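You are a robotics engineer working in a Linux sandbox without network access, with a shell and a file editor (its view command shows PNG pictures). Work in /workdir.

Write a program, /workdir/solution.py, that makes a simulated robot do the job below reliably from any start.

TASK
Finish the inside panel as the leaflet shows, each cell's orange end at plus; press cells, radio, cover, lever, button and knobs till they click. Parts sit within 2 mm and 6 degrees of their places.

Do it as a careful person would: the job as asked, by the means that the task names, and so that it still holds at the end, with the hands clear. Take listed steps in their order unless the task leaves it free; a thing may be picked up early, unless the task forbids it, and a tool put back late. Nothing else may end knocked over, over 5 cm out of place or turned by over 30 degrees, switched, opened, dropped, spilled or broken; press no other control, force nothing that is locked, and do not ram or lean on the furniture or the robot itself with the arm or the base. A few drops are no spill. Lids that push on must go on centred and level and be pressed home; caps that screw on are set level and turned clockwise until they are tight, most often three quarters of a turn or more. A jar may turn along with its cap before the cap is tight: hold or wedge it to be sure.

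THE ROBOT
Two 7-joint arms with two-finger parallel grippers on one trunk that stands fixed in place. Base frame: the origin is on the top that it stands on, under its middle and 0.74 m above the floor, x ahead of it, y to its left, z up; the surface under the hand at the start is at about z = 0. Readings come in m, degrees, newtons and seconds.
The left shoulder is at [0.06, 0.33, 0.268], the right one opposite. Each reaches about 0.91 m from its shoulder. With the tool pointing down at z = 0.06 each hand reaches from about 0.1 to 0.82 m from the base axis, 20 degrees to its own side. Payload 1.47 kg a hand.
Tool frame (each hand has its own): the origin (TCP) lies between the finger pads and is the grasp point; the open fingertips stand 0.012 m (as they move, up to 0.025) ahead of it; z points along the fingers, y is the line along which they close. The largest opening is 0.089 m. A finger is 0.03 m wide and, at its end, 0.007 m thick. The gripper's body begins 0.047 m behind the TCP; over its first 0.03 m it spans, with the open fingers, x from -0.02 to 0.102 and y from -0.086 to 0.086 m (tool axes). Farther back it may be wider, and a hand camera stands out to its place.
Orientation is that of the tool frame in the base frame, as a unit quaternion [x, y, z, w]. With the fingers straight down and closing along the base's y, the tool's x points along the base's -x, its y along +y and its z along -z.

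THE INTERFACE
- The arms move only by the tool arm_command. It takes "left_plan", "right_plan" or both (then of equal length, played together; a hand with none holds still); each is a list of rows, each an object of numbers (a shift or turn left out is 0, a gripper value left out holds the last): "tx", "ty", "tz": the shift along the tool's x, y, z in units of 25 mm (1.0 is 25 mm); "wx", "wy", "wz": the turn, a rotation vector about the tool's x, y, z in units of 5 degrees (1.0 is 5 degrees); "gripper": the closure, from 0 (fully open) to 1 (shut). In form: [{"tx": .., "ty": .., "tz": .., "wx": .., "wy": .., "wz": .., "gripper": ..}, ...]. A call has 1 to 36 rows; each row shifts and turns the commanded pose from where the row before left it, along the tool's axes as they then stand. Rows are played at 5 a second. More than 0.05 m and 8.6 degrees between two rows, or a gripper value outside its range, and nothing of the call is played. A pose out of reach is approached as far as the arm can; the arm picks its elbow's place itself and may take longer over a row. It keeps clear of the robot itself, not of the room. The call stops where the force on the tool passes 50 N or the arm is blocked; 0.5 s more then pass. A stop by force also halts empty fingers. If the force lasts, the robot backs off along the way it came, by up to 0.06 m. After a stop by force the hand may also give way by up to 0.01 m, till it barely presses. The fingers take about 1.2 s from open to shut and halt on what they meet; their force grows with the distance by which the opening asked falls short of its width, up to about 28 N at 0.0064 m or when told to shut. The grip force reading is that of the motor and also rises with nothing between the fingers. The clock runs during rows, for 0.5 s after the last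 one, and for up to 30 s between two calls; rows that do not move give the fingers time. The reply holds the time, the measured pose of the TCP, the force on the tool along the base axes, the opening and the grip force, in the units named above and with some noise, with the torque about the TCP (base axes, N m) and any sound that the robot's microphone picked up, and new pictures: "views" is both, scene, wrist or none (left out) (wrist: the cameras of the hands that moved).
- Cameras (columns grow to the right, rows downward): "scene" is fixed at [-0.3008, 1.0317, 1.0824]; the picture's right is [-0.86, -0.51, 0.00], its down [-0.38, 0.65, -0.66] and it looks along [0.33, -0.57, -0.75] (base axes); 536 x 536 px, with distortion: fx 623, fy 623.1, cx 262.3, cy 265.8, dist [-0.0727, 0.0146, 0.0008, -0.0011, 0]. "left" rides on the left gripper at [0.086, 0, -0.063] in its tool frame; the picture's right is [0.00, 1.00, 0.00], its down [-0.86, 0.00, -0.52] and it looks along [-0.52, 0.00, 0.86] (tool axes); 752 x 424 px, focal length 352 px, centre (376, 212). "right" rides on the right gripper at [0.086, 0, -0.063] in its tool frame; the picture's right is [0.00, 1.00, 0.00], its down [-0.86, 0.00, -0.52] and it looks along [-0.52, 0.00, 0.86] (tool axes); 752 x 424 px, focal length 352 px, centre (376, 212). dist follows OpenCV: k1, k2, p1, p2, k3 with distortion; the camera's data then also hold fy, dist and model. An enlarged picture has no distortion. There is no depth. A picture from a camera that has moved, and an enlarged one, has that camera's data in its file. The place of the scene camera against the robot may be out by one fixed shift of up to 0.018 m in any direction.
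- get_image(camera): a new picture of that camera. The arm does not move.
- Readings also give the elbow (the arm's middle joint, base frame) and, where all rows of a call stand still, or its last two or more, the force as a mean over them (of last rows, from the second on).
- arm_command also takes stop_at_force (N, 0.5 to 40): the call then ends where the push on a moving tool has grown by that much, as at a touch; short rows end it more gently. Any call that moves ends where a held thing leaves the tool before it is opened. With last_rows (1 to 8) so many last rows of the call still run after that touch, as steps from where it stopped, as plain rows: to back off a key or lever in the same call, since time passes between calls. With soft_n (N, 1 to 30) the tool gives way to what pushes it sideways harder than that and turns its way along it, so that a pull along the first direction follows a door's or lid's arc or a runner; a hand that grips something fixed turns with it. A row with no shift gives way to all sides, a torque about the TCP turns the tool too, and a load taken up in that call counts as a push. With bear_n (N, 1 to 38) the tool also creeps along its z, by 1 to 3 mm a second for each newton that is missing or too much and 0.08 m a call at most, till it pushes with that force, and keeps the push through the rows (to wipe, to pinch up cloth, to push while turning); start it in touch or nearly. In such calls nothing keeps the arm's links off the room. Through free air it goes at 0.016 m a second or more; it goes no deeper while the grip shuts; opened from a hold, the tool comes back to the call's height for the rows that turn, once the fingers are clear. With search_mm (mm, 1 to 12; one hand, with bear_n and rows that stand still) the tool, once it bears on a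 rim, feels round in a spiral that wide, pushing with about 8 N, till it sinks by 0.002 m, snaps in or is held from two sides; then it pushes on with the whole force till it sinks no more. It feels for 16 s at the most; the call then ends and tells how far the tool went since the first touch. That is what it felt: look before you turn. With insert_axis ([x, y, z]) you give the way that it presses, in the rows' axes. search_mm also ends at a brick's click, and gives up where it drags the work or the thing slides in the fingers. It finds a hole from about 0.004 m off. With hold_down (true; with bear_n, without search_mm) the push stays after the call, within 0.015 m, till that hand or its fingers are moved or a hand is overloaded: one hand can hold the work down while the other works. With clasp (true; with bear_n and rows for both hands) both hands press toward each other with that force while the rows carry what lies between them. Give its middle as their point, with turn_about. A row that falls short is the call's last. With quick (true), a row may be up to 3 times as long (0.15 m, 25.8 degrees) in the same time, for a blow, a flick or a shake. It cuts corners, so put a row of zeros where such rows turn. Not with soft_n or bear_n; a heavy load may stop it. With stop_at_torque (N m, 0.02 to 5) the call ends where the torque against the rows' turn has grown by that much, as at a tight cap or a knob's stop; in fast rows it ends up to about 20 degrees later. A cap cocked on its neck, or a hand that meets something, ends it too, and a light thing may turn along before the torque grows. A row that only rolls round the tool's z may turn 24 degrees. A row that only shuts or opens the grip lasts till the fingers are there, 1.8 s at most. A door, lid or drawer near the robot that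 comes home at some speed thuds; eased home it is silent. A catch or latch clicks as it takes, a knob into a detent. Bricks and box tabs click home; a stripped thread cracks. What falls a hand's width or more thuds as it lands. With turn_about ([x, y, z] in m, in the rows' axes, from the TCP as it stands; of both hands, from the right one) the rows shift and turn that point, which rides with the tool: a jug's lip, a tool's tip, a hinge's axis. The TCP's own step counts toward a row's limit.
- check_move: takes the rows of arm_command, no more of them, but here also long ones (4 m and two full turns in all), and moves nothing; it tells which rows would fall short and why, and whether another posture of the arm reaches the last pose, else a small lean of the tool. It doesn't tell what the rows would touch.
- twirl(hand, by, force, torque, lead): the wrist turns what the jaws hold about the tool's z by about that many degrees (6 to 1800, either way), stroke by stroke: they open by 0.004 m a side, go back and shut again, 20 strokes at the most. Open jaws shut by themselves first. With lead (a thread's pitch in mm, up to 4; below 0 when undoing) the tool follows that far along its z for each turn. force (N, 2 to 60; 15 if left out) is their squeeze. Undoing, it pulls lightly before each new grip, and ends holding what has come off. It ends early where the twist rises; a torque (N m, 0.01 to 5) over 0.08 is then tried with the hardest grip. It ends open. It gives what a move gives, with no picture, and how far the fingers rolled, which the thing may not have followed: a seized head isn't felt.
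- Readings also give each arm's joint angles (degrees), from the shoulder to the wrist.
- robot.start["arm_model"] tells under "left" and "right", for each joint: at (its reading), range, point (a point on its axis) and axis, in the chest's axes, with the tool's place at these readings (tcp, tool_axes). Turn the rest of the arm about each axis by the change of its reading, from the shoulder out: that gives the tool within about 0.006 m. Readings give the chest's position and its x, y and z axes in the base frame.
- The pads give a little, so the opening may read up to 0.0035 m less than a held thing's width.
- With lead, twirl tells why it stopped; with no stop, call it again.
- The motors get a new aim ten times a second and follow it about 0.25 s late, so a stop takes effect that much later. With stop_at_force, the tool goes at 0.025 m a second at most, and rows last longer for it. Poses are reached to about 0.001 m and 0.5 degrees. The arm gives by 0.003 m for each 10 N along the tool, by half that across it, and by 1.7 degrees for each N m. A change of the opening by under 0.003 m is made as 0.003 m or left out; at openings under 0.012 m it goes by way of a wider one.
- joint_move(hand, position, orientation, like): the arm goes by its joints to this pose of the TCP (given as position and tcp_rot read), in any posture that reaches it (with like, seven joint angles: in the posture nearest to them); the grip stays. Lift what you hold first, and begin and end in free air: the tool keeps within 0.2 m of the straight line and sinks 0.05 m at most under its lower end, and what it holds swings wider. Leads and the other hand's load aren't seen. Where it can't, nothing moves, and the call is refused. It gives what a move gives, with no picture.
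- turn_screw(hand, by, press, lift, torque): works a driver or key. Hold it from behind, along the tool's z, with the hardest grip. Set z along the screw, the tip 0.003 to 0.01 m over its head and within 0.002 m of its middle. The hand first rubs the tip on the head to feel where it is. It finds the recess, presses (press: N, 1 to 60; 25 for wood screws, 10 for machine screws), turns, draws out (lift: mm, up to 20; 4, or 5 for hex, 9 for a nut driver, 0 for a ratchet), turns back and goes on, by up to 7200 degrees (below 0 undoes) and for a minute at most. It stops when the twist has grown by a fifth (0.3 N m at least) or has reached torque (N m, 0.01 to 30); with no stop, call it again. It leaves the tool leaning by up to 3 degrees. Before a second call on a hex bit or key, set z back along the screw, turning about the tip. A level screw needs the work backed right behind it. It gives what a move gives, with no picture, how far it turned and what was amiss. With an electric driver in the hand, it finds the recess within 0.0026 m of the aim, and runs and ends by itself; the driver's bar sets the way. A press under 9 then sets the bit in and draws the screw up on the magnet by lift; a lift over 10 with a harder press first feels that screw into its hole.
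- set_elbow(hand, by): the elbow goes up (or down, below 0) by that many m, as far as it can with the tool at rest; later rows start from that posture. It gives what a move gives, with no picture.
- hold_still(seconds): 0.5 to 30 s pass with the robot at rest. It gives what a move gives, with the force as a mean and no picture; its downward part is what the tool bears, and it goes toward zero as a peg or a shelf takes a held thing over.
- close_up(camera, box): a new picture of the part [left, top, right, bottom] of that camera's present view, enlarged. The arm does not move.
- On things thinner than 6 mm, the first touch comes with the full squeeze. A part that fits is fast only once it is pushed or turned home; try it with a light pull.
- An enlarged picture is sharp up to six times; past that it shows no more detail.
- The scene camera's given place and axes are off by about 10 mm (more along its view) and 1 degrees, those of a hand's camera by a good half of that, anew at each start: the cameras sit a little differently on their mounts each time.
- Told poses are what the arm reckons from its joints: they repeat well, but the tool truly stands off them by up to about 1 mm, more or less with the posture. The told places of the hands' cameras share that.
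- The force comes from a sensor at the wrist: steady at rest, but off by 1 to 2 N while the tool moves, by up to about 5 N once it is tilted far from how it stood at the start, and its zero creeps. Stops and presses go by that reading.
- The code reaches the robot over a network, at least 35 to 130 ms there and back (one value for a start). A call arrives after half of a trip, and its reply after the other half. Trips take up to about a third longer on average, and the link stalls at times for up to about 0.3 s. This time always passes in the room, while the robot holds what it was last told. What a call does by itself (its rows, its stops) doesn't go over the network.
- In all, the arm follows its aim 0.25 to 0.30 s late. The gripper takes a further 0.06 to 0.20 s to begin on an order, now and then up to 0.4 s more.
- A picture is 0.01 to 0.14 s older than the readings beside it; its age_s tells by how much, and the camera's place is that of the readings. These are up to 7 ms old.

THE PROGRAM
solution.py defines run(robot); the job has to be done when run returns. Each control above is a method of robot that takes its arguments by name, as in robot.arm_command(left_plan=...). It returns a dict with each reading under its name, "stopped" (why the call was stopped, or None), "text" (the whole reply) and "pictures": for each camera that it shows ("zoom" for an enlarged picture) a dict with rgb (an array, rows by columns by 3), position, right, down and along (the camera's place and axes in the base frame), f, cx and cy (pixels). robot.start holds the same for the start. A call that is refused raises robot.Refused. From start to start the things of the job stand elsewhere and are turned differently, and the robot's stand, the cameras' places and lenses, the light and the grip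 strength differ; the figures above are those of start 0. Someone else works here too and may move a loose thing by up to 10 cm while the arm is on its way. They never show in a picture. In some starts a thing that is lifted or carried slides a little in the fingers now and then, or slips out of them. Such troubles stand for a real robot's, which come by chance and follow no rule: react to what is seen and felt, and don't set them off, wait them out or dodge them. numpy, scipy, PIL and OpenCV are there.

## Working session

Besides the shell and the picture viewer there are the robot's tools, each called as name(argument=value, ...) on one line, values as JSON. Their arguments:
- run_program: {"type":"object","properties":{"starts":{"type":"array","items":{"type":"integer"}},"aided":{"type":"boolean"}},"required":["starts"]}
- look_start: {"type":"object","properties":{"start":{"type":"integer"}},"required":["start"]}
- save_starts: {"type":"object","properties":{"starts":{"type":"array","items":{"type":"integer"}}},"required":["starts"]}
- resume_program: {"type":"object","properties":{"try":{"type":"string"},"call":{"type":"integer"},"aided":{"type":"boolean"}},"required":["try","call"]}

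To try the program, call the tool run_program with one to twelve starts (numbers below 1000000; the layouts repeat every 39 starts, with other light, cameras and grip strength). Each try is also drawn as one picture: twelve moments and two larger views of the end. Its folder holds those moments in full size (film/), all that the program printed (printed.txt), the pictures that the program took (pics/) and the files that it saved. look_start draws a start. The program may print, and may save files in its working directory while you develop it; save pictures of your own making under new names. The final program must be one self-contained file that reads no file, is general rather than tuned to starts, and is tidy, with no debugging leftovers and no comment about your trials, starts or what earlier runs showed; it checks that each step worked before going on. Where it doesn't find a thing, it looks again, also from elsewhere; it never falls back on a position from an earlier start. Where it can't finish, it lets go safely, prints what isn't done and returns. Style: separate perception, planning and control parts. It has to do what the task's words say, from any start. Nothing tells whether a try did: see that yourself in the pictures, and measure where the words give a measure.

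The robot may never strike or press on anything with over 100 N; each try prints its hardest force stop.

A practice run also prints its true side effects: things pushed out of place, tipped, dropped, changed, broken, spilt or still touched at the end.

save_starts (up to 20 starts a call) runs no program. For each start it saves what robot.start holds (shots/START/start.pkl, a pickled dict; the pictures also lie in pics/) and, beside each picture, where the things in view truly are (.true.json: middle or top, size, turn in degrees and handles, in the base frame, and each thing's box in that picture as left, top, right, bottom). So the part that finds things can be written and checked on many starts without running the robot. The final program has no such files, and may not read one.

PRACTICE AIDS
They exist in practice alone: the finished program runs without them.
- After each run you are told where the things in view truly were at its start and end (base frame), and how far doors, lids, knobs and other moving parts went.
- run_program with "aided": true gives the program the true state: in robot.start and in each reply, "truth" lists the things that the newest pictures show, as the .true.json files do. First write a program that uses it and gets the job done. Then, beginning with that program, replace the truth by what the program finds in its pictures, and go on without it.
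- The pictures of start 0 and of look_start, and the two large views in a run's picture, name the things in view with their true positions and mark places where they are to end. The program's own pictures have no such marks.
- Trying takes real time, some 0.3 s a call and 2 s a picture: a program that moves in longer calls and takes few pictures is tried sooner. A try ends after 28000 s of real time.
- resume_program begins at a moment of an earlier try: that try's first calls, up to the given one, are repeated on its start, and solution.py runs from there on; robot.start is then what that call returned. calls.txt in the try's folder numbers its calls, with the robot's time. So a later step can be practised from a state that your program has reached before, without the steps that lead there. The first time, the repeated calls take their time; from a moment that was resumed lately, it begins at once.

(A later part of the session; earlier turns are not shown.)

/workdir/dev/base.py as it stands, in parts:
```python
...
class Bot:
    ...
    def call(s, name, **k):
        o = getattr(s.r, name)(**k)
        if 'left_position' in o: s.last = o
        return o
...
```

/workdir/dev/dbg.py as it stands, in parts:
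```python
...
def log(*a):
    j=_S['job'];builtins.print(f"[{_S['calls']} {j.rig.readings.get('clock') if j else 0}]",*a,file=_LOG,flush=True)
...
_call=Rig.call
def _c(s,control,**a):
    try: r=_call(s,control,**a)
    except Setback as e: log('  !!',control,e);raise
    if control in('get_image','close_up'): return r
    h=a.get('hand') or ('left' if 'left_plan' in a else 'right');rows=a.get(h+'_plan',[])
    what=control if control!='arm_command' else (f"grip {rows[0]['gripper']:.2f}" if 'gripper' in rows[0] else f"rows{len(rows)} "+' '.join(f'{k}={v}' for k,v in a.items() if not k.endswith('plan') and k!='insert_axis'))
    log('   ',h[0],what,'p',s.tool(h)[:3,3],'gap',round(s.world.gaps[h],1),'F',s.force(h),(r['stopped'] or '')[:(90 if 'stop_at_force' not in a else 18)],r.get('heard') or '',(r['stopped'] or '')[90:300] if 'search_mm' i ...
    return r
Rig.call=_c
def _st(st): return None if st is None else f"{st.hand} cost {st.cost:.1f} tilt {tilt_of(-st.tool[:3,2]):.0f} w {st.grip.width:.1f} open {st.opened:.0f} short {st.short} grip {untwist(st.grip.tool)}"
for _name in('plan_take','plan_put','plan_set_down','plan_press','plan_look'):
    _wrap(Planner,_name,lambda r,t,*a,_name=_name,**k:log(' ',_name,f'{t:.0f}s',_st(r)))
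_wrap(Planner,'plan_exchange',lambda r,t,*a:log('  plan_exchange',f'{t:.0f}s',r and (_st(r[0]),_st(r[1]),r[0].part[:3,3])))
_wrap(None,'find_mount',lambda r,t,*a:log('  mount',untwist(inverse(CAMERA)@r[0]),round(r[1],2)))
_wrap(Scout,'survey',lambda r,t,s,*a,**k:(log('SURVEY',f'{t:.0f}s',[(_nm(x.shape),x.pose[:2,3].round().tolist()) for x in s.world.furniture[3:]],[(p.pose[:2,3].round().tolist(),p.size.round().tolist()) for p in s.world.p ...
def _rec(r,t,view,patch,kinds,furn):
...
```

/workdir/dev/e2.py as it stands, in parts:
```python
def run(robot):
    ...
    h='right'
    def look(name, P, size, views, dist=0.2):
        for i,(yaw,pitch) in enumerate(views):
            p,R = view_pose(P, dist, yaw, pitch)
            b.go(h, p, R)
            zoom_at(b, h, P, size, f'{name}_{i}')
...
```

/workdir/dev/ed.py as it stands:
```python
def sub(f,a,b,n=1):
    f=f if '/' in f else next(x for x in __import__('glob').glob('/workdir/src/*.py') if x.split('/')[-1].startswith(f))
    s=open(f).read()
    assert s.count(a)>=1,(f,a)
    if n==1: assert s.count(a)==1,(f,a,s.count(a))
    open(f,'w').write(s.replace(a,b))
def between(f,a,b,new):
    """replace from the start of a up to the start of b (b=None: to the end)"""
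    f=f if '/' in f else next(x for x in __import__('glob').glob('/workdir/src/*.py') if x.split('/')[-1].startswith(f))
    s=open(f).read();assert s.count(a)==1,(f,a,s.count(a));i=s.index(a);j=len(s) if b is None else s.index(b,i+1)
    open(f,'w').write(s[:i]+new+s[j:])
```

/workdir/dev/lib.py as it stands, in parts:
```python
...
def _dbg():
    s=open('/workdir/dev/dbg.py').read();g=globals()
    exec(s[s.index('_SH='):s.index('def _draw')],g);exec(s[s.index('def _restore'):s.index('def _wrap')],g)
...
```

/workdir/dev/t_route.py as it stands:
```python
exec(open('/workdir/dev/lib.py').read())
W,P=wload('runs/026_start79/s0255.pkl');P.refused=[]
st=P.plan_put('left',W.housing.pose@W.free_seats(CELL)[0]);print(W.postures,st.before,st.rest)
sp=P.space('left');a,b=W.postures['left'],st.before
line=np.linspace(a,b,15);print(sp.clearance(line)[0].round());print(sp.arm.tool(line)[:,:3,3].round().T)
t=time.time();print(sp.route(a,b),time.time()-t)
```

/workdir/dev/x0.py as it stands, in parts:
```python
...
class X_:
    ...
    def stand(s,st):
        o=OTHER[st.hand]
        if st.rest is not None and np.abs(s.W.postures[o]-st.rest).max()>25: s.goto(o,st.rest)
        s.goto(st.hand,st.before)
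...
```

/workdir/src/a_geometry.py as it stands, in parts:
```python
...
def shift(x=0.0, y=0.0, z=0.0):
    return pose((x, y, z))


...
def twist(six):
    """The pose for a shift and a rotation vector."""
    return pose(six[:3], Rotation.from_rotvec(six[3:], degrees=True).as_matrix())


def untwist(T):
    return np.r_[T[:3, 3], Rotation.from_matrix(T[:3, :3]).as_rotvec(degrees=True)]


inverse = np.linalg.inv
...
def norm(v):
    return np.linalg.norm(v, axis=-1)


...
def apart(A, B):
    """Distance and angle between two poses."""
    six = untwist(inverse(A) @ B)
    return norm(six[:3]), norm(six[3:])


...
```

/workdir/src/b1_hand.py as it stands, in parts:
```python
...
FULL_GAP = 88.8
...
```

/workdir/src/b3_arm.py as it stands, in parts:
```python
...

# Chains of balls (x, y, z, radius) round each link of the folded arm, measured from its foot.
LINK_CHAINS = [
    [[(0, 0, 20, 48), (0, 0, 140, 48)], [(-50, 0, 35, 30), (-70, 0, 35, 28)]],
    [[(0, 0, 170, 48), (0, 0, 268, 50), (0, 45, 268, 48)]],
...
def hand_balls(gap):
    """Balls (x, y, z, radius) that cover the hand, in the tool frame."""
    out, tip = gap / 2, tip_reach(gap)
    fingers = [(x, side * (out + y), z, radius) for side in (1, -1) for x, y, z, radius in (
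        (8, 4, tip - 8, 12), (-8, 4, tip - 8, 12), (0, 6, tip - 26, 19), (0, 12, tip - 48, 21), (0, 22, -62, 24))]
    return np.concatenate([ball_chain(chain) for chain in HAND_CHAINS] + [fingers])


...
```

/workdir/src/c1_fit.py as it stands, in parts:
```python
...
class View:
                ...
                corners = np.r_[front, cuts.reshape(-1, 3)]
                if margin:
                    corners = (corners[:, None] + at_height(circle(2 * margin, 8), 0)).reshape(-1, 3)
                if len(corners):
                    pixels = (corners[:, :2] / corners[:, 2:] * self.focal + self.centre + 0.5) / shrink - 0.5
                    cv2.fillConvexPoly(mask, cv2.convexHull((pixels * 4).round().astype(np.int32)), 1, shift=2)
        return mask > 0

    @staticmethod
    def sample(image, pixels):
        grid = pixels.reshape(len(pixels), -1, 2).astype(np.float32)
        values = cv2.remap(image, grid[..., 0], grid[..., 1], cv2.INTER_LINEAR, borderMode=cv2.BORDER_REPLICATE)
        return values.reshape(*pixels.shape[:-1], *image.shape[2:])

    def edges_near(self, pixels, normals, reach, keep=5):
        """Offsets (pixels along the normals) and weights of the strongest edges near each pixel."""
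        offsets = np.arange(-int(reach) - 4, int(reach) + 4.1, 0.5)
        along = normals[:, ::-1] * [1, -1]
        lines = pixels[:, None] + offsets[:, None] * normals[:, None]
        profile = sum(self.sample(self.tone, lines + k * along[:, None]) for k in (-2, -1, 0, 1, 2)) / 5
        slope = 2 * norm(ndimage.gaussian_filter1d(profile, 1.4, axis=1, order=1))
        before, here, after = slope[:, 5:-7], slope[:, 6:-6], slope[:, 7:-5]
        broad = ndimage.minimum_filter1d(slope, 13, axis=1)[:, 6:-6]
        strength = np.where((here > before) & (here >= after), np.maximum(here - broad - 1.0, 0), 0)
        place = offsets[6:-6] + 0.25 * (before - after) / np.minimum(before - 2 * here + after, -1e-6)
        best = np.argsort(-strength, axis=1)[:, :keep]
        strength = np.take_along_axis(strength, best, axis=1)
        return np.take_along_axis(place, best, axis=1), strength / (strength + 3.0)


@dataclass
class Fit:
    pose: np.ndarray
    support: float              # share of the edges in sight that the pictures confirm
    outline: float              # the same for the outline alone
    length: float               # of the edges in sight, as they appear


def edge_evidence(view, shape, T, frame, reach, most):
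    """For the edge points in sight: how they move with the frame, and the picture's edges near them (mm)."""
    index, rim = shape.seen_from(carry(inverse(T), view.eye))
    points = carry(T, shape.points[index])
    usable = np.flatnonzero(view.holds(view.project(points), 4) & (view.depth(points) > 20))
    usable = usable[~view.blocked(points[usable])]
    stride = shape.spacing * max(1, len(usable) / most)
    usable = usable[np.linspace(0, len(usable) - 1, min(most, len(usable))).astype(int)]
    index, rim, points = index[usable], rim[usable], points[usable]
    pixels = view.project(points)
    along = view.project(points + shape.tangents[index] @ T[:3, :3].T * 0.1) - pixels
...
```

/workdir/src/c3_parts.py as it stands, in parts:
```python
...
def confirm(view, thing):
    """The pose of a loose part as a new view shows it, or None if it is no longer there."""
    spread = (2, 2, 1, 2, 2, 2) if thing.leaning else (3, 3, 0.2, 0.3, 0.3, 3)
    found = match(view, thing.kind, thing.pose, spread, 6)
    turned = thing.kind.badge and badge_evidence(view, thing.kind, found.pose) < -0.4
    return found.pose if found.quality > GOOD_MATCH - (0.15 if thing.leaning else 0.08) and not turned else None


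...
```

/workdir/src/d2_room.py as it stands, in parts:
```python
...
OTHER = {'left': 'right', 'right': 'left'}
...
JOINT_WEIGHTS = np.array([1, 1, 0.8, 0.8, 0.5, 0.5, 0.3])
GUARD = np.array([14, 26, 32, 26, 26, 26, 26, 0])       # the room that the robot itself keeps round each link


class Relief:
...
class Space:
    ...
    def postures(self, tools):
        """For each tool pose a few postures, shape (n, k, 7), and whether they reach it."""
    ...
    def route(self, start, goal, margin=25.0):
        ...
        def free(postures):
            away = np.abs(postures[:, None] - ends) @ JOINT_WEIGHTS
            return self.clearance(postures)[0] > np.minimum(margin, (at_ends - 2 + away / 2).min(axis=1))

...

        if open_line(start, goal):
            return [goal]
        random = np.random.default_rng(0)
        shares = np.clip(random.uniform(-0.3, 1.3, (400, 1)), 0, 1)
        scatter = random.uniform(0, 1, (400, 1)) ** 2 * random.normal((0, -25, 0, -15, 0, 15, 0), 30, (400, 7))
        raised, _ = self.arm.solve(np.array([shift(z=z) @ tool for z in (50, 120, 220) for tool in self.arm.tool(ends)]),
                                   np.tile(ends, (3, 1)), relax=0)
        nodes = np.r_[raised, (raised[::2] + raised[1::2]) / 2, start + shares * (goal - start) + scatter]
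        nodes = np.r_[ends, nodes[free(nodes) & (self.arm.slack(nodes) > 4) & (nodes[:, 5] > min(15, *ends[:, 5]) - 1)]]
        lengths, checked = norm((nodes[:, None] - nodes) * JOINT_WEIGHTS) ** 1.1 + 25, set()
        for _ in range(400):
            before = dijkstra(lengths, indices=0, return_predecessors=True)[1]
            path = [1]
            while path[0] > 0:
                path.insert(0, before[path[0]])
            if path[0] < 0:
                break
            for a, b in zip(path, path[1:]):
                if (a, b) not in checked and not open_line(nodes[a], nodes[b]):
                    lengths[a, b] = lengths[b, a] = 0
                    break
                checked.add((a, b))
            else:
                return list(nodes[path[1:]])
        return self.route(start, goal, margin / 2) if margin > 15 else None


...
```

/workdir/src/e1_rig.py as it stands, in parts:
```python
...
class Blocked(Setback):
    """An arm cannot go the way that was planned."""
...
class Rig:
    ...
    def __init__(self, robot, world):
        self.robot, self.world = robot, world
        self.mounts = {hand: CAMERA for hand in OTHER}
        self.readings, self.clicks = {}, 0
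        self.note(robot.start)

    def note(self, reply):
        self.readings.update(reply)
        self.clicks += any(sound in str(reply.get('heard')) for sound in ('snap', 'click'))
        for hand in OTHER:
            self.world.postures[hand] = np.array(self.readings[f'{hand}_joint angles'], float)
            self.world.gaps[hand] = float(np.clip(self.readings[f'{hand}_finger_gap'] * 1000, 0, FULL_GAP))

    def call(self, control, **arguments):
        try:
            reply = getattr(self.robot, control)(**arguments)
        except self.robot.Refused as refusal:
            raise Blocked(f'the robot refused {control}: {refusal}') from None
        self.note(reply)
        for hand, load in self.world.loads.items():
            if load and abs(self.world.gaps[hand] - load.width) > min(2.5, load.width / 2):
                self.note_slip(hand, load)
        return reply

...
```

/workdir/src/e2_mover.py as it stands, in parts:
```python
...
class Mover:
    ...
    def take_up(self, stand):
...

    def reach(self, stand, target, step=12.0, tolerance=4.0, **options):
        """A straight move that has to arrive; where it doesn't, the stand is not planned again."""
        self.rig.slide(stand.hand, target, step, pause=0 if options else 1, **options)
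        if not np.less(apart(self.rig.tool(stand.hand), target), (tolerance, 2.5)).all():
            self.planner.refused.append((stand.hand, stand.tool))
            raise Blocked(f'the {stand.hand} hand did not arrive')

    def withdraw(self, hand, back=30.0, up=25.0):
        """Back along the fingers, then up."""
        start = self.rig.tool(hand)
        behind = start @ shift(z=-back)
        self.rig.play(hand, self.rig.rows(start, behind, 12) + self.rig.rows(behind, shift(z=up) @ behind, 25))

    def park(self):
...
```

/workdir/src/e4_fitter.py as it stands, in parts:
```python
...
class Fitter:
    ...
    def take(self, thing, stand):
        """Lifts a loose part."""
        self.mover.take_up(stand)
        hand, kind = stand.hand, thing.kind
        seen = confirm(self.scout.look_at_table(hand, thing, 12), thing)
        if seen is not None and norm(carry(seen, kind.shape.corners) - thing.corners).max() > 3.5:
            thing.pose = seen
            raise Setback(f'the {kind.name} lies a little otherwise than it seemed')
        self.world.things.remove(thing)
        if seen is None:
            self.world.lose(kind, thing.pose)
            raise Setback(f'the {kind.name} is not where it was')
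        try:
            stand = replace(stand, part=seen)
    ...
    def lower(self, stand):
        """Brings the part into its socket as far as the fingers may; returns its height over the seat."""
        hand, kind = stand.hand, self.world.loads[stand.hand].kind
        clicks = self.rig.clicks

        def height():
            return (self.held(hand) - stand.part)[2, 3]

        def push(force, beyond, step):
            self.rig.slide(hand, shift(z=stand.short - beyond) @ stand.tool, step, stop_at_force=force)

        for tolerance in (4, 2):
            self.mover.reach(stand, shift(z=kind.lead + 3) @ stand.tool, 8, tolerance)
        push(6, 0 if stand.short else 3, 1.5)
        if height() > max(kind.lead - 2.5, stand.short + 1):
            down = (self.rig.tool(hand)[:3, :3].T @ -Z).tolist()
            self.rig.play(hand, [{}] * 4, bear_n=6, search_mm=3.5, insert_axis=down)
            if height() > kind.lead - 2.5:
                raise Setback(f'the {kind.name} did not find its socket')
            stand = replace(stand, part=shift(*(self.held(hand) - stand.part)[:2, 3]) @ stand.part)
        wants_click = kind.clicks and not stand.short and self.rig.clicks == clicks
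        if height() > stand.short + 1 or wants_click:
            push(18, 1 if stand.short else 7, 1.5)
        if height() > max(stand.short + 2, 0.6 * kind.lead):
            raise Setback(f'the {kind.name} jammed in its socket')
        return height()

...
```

```bash
cd /workdir
python3 - <<'EOF'
exec(open('/workdir/dev/ed.py').read())
# --- guard capsule
sub('b3',"""    [[(0, 0, 20, 48), (0, 0, 140, 48)], [(-50, 0, 35, 30), (-70, 0, 35, 28)]],""",
"""    [[(0, 0, 20, 48), (0, 0, 140, 48)], [(-50, 0, 35, 30), (-70, 0, 35, 28)], [(-24, 0, 82, 66), (14, 0, 85, 66)]],""")
sub('b3',"""# Chains of balls (x, y, z, radius) round each link of the folded arm, measured from its foot.
""","""# Chains of balls (x, y, z, radius) round each link of the folded arm, measured from its foot. The foot and the
# fingers also have the larger balls that the robot itself keeps free.
""")
sub('b3',"""        (8, 4, tip - 8, 12), (-8, 4, tip - 8, 12), (0, 6, tip - 26, 19), (0, 12, tip - 48, 21), (0, 22, -62, 24))]""",
"""        (0, 0, tip - 14, 29), (0, 12, tip - 48, 21), (0, 22, -62, 24))]""")
sub('d2',"GUARD = np.array([14, 26, 32,","GUARD = np.array([0, 10, 32,")
# --- route
sub('d2',"""        nodes = np.r_[raised, (raised[::2] + raised[1::2]) / 2, start + shares * (goal - start) + scatter]
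""","""        tucked = [(swing, shoulder, 0, elbow, 0, 180 - shoulder - elbow, roll) for shoulder, elbow in TUCKS
                  for swing, *_, roll in np.linspace(start, goal, 5)]
        nodes = np.r_[raised, (raised[::2] + raised[1::2]) / 2, tucked, start + shares * (goal - start) + scatter]
""")
sub('d2',"""                    lengths[a, b] = lengths[b, a] = 0
                    break
""","""                    lengths[a, b] = lengths[b, a] = 0
                    lengths[:, [a, b]] *= 1.05
                    break
""")
sub('d2',"""the room that the robot itself keeps round each link
""","""the room that the robot itself keeps round each link
TUCKS = ((-15, 140), (-30, 135), (-20, 115))            # shoulder and elbow angles that draw the hand in and up
""")
# --- rig
sub('e1',"""        self.readings, self.clicks = {}, 0
        self.note(robot.start)
""","""        self.readings, self.clicks = {}, 0
        self.note(robot.start)
        self.aims = {hand: self.tool(hand) for hand in OTHER}
""")
sub('e1',"""    def call(self, control, **arguments):
        try:
            reply = getattr(self.robot, control)(**arguments)
        except self.robot.Refused as refusal:
            raise Blocked(f'the robot refused {control}: {refusal}') from None
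        self.note(reply)
""","""    def call(self, control, aims=(), **arguments):
        \"\"\"Aims are the commanded poses that the call should leave; rows count from them, not from the measured ones.\"\"\"
        try:
            reply = getattr(self.robot, control)(**arguments)
        except self.robot.Refused as refusal:
            raise Blocked(f'the robot refused {control}: {refusal}') from None
        self.note(reply)
        for hand, aim in dict(aims).items():
            followed = not reply['stopped'] and np.less(apart(aim, self.tool(hand)), (3.5, 1.5)).all()
            self.aims[hand] = aim if followed else self.tool(hand)
""")
between('e1',"    @staticmethod\n    def rows(","    def look(",'''    @staticmethod
    def steps(start, target, step):
        """Shifts and turns that lead straight from one pose to another, each of at most step mm."""
        way = untwist(inverse(start) @ target)
        count = int(max(norm(way[:3]) / step, norm(way[3:]) / min(step, 8))) + 1
        poses = [start @ twist(way * k / count) for k in range(count + 1)]
        return [untwist(inverse(a) @ b) for a, b in zip(poses, poses[1:])]

    @staticmethod
    def row(step):
        return dict(zip(('tx', 'ty', 'tz', 'wx', 'wy', 'wz'), (step / np.repeat((25, 5), 3)).tolist()))

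    def play(self, hand, steps, **options):
        for k in range(0, len(steps), 36):
            aim = functools.reduce(np.matmul, map(twist, steps[k:k + 36]), self.aims[hand])
            reply = self.call('arm_command', {hand: aim}, **{f'{hand}_plan': list(map(self.row, steps[k:k + 36]))}, **options)
            if reply['stopped']:
                break
        return reply

    def slide(self, hand, target, step=20.0, pause=0, **options):
        return self.play(hand, self.steps(self.aims[hand], target, step) + [np.zeros(6)] * pause, **options)

    def can_slide(self, hand, *targets):
        """Whether the robot expects to pass these poses, one after the other."""
        way = zip((self.aims[hand], *targets), targets)
        rows = [self.row(step) for start, target in way for step in self.steps(start, target, 12)]
        return 'fall short' not in self.robot.check_move(**{f'{hand}_plan': rows[:36]})['text']

    def set_gap(self, hand, gap, pause=0):
        rows = [{'gripper': float(np.clip(1 - gap / FULL_GAP, 0, 1))}] + [{}] * pause
        return self.call('arm_command', {hand: self.aims[hand]}, **{f'{hand}_plan': rows})

    def swing(self, hand, posture, halvings=4):
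        """Goes straight in the joints. A way that the robot refuses is gone in halves, a short one by rows."""
        tool = self.world.arms[hand].tool(posture)
        try:
            return self.call('joint_move', {hand: tool}, hand=hand, position=(tool[:3, 3] / 1000).tolist(),
                             orientation=Rotation.from_matrix(tool[:3, :3]).as_quat().tolist(), like=posture.tolist())
        except Blocked:
            if np.abs(posture - self.world.postures[hand]) @ JOINT_WEIGHTS < 35 and self.can_slide(hand, tool):
                return self.slide(hand, tool, step=12)
            if not halvings:
                raise
        reply = self.swing(hand, (self.world.postures[hand] + posture) / 2, halvings - 1)
        return reply if reply['stopped'] else self.swing(hand, posture, halvings - 1)

''')
sub('e2',"""        start = self.rig.tool(hand)
        behind = start @ shift(z=-back)
        self.rig.play(hand, self.rig.rows(start, behind, 12) + self.rig.rows(behind, shift(z=up) @ behind, 25))
""","""        start = self.rig.aims[hand]
        behind = start @ shift(z=-back)
        self.rig.play(hand, self.rig.steps(start, behind, 12) + self.rig.steps(behind, shift(z=up) @ behind, 25))
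""")
sub('e2',"""    def reach(self, stand,""","""    def check(self, stand, *targets):
        \"\"\"Asks the robot whether the hand can go on to these poses; if not, the stand is not planned again.\"\"\"
        if not self.rig.can_slide(stand.hand, *targets):
            self.planner.refused.append((stand.hand, stand.tool))
            raise Blocked(f'the {stand.hand} hand would not arrive')

    def reach(self, stand,""")
sub('e4',"""        self.mover.take_up(stand)
        hand, kind = stand.hand, thing.kind
        seen = confirm(""","""        self.mover.take_up(stand)
        self.mover.check(stand, stand.tool)
        hand, kind = stand.hand, thing.kind
        seen = confirm(""")
sub('e4',"""        for tolerance in (4, 2):
            self.mover.reach(stand, shift(z=kind.lead + 3) @ stand.tool, 8, tolerance)
""","""        self.mover.reach(stand, shift(z=kind.lead + 3) @ stand.tool, step=8, tolerance=2)
""")
sub('e4',"self.rig.play(hand, [{}] * 4, bear_n=6","self.rig.play(hand, [np.zeros(6)] * 4, bear_n=6")
sub('dev/dbg.py',"""def _c(s,control,**a):
    try: r=_call(s,control,**a)""","""def _c(s,control,aims=(),**a):
    try: r=_call(s,control,aims,**a)""")
sub('dev/dbg.py',"""'gap',round(s.world.gaps[h],1)""","""'e',s.tool(h)[:3,3]-s.aims[h][:3,3],'gap',round(s.world.gaps[h],1)""")
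sub('dev/dbg.py',"Rig.call=_c\n","Rig.call=_c\ndef _cs(r,t,*a):\n    _S['calls']+=CHECKS_COUNT\n    if not r: log('  cannot slide')\nCHECKS_COUNT=1\n_wrap(Rig,'can_slide',_cs)\n")
EOF
grep -n "rig.tool(hand)" src/e4_fitter.py; OMP_NUM_THREADS=1 python3 dev/t_route.py | tail -3; head -5 runs/027_start2/calls.txt; grep -c check runs/027_start2/calls.txt; tail -2 runs/027_start2/calls.txt
```

```text
14:        return self.rig.tool(hand) @ self.world.loads[hand].in_tool
31:        self.rig.slide(hand, shift(z=0.4) @ self.rig.tool(hand))
61:        self.world.loads[hand] = Load(kind, inverse(self.rig.tool(hand)) @ seen, self.world.gaps[hand])
62:        self.rig.slide(hand, shift(z=LIFT) @ self.rig.tool(hand), step=10, pause=1)
136:            down = (self.rig.tool(hand)[:3, :3].T @ -Z).tolist()
 [ 470.  425.  378.  328.  276.  223.  169.  116.   63.   13.  -36.  -81. -123. -160. -192.]
 [  84.   85.   87.   88.   89.   91.   92.   93.   94.   95.   96.   96.   97.   97.   98.]]
None 4.233371019363403
1 1.1 s arm_command
2 2.2 s arm_command
3 5.8 s joint_move
4 8.2 s joint_move
5 11.2 s joint_move
49
182 338.8 s joint_move
183 339.0 s check_move
```

```bash
cd /workdir; ls; ls dev; wc -l src/*.py; cat dev/build.sh; ls runs | tail -5
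```

```text
__pycache__
dev
pics
runs
shots
solution.py
src
start0
ba.py
base.py
build.sh
cache_furn39.pkl
cache_furn43.pkl
cache_furn45.pkl
cache_furn47.pkl
cache_furn50.pkl
cache_furn57.pkl
cache_furn61.pkl
cache_furn64.pkl
cache_furn69.pkl
dbg.py
e1.py
e2.py
e3.py
e4.py
e5.py
e6.py
ed.py
fit_button.pkl
fit_carrier.pkl
fit_cass.pkl
fit_cell.pkl
fit_cover.pkl
fit_housing.pkl
fit_lever.pkl
fit_radio.pkl
fit_red.pkl
fit_spindle.pkl
fit_thumb.pkl
kin.py
lay0.png
lay20.png
layouts.py
leaf_all.png
leafrect.py
lg.sh
lib.py
m1.png
m2.png
mj.py
mont.py
mount0.pkl
mounts.pkl
ortho.py
p1.txt
p2.txt
param.py
rect.py
t1.py
t_arm.py
t_cal.py
t_case.py
t_col.py
t_col2.py
t_col3.py
t_col4.py
t_fine.py
t_fing.py
t_furn.py
t_guess.py
t_patch.py
t_plan.py
t_rest.py
t_route.py
t_self.py
t_self2.py
truth.py
x0.py
x1.py
x2.py
x3.py
x4.py
   191 src/a_geometry.py
    57 src/b1_hand.py
   184 src/b2_parts.py
   106 src/b3_arm.py
   121 src/b4_world.py
   191 src/c1_fit.py
   128 src/c2_chart.py
   274 src/c3_parts.py
    67 src/d1_grips.py
   185 src/d2_room.py
   272 src/d3_moves.py
   126 src/e1_rig.py
    63 src/e2_mover.py
   180 src/e3_scout.py
   186 src/e4_fitter.py
    90 src/f_job.py
  2421 total
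#!/bin/bash
# usage: build.sh [extra dev files]  -> solution.py
cd /workdir
python3 - "$@" <<'PY'
import glob,sys
parts=[open(f).read().rstrip('\n') for f in sorted(glob.glob('src/*.py'))+sys.argv[1:]]
open('solution.py','w').write('\n\n\n'.join(parts)+'\n')
PY
python3 -m py_compile solution.py && wc -l solution.py
026_start79
026_start80
026_start83
027_start2
028_start78
```

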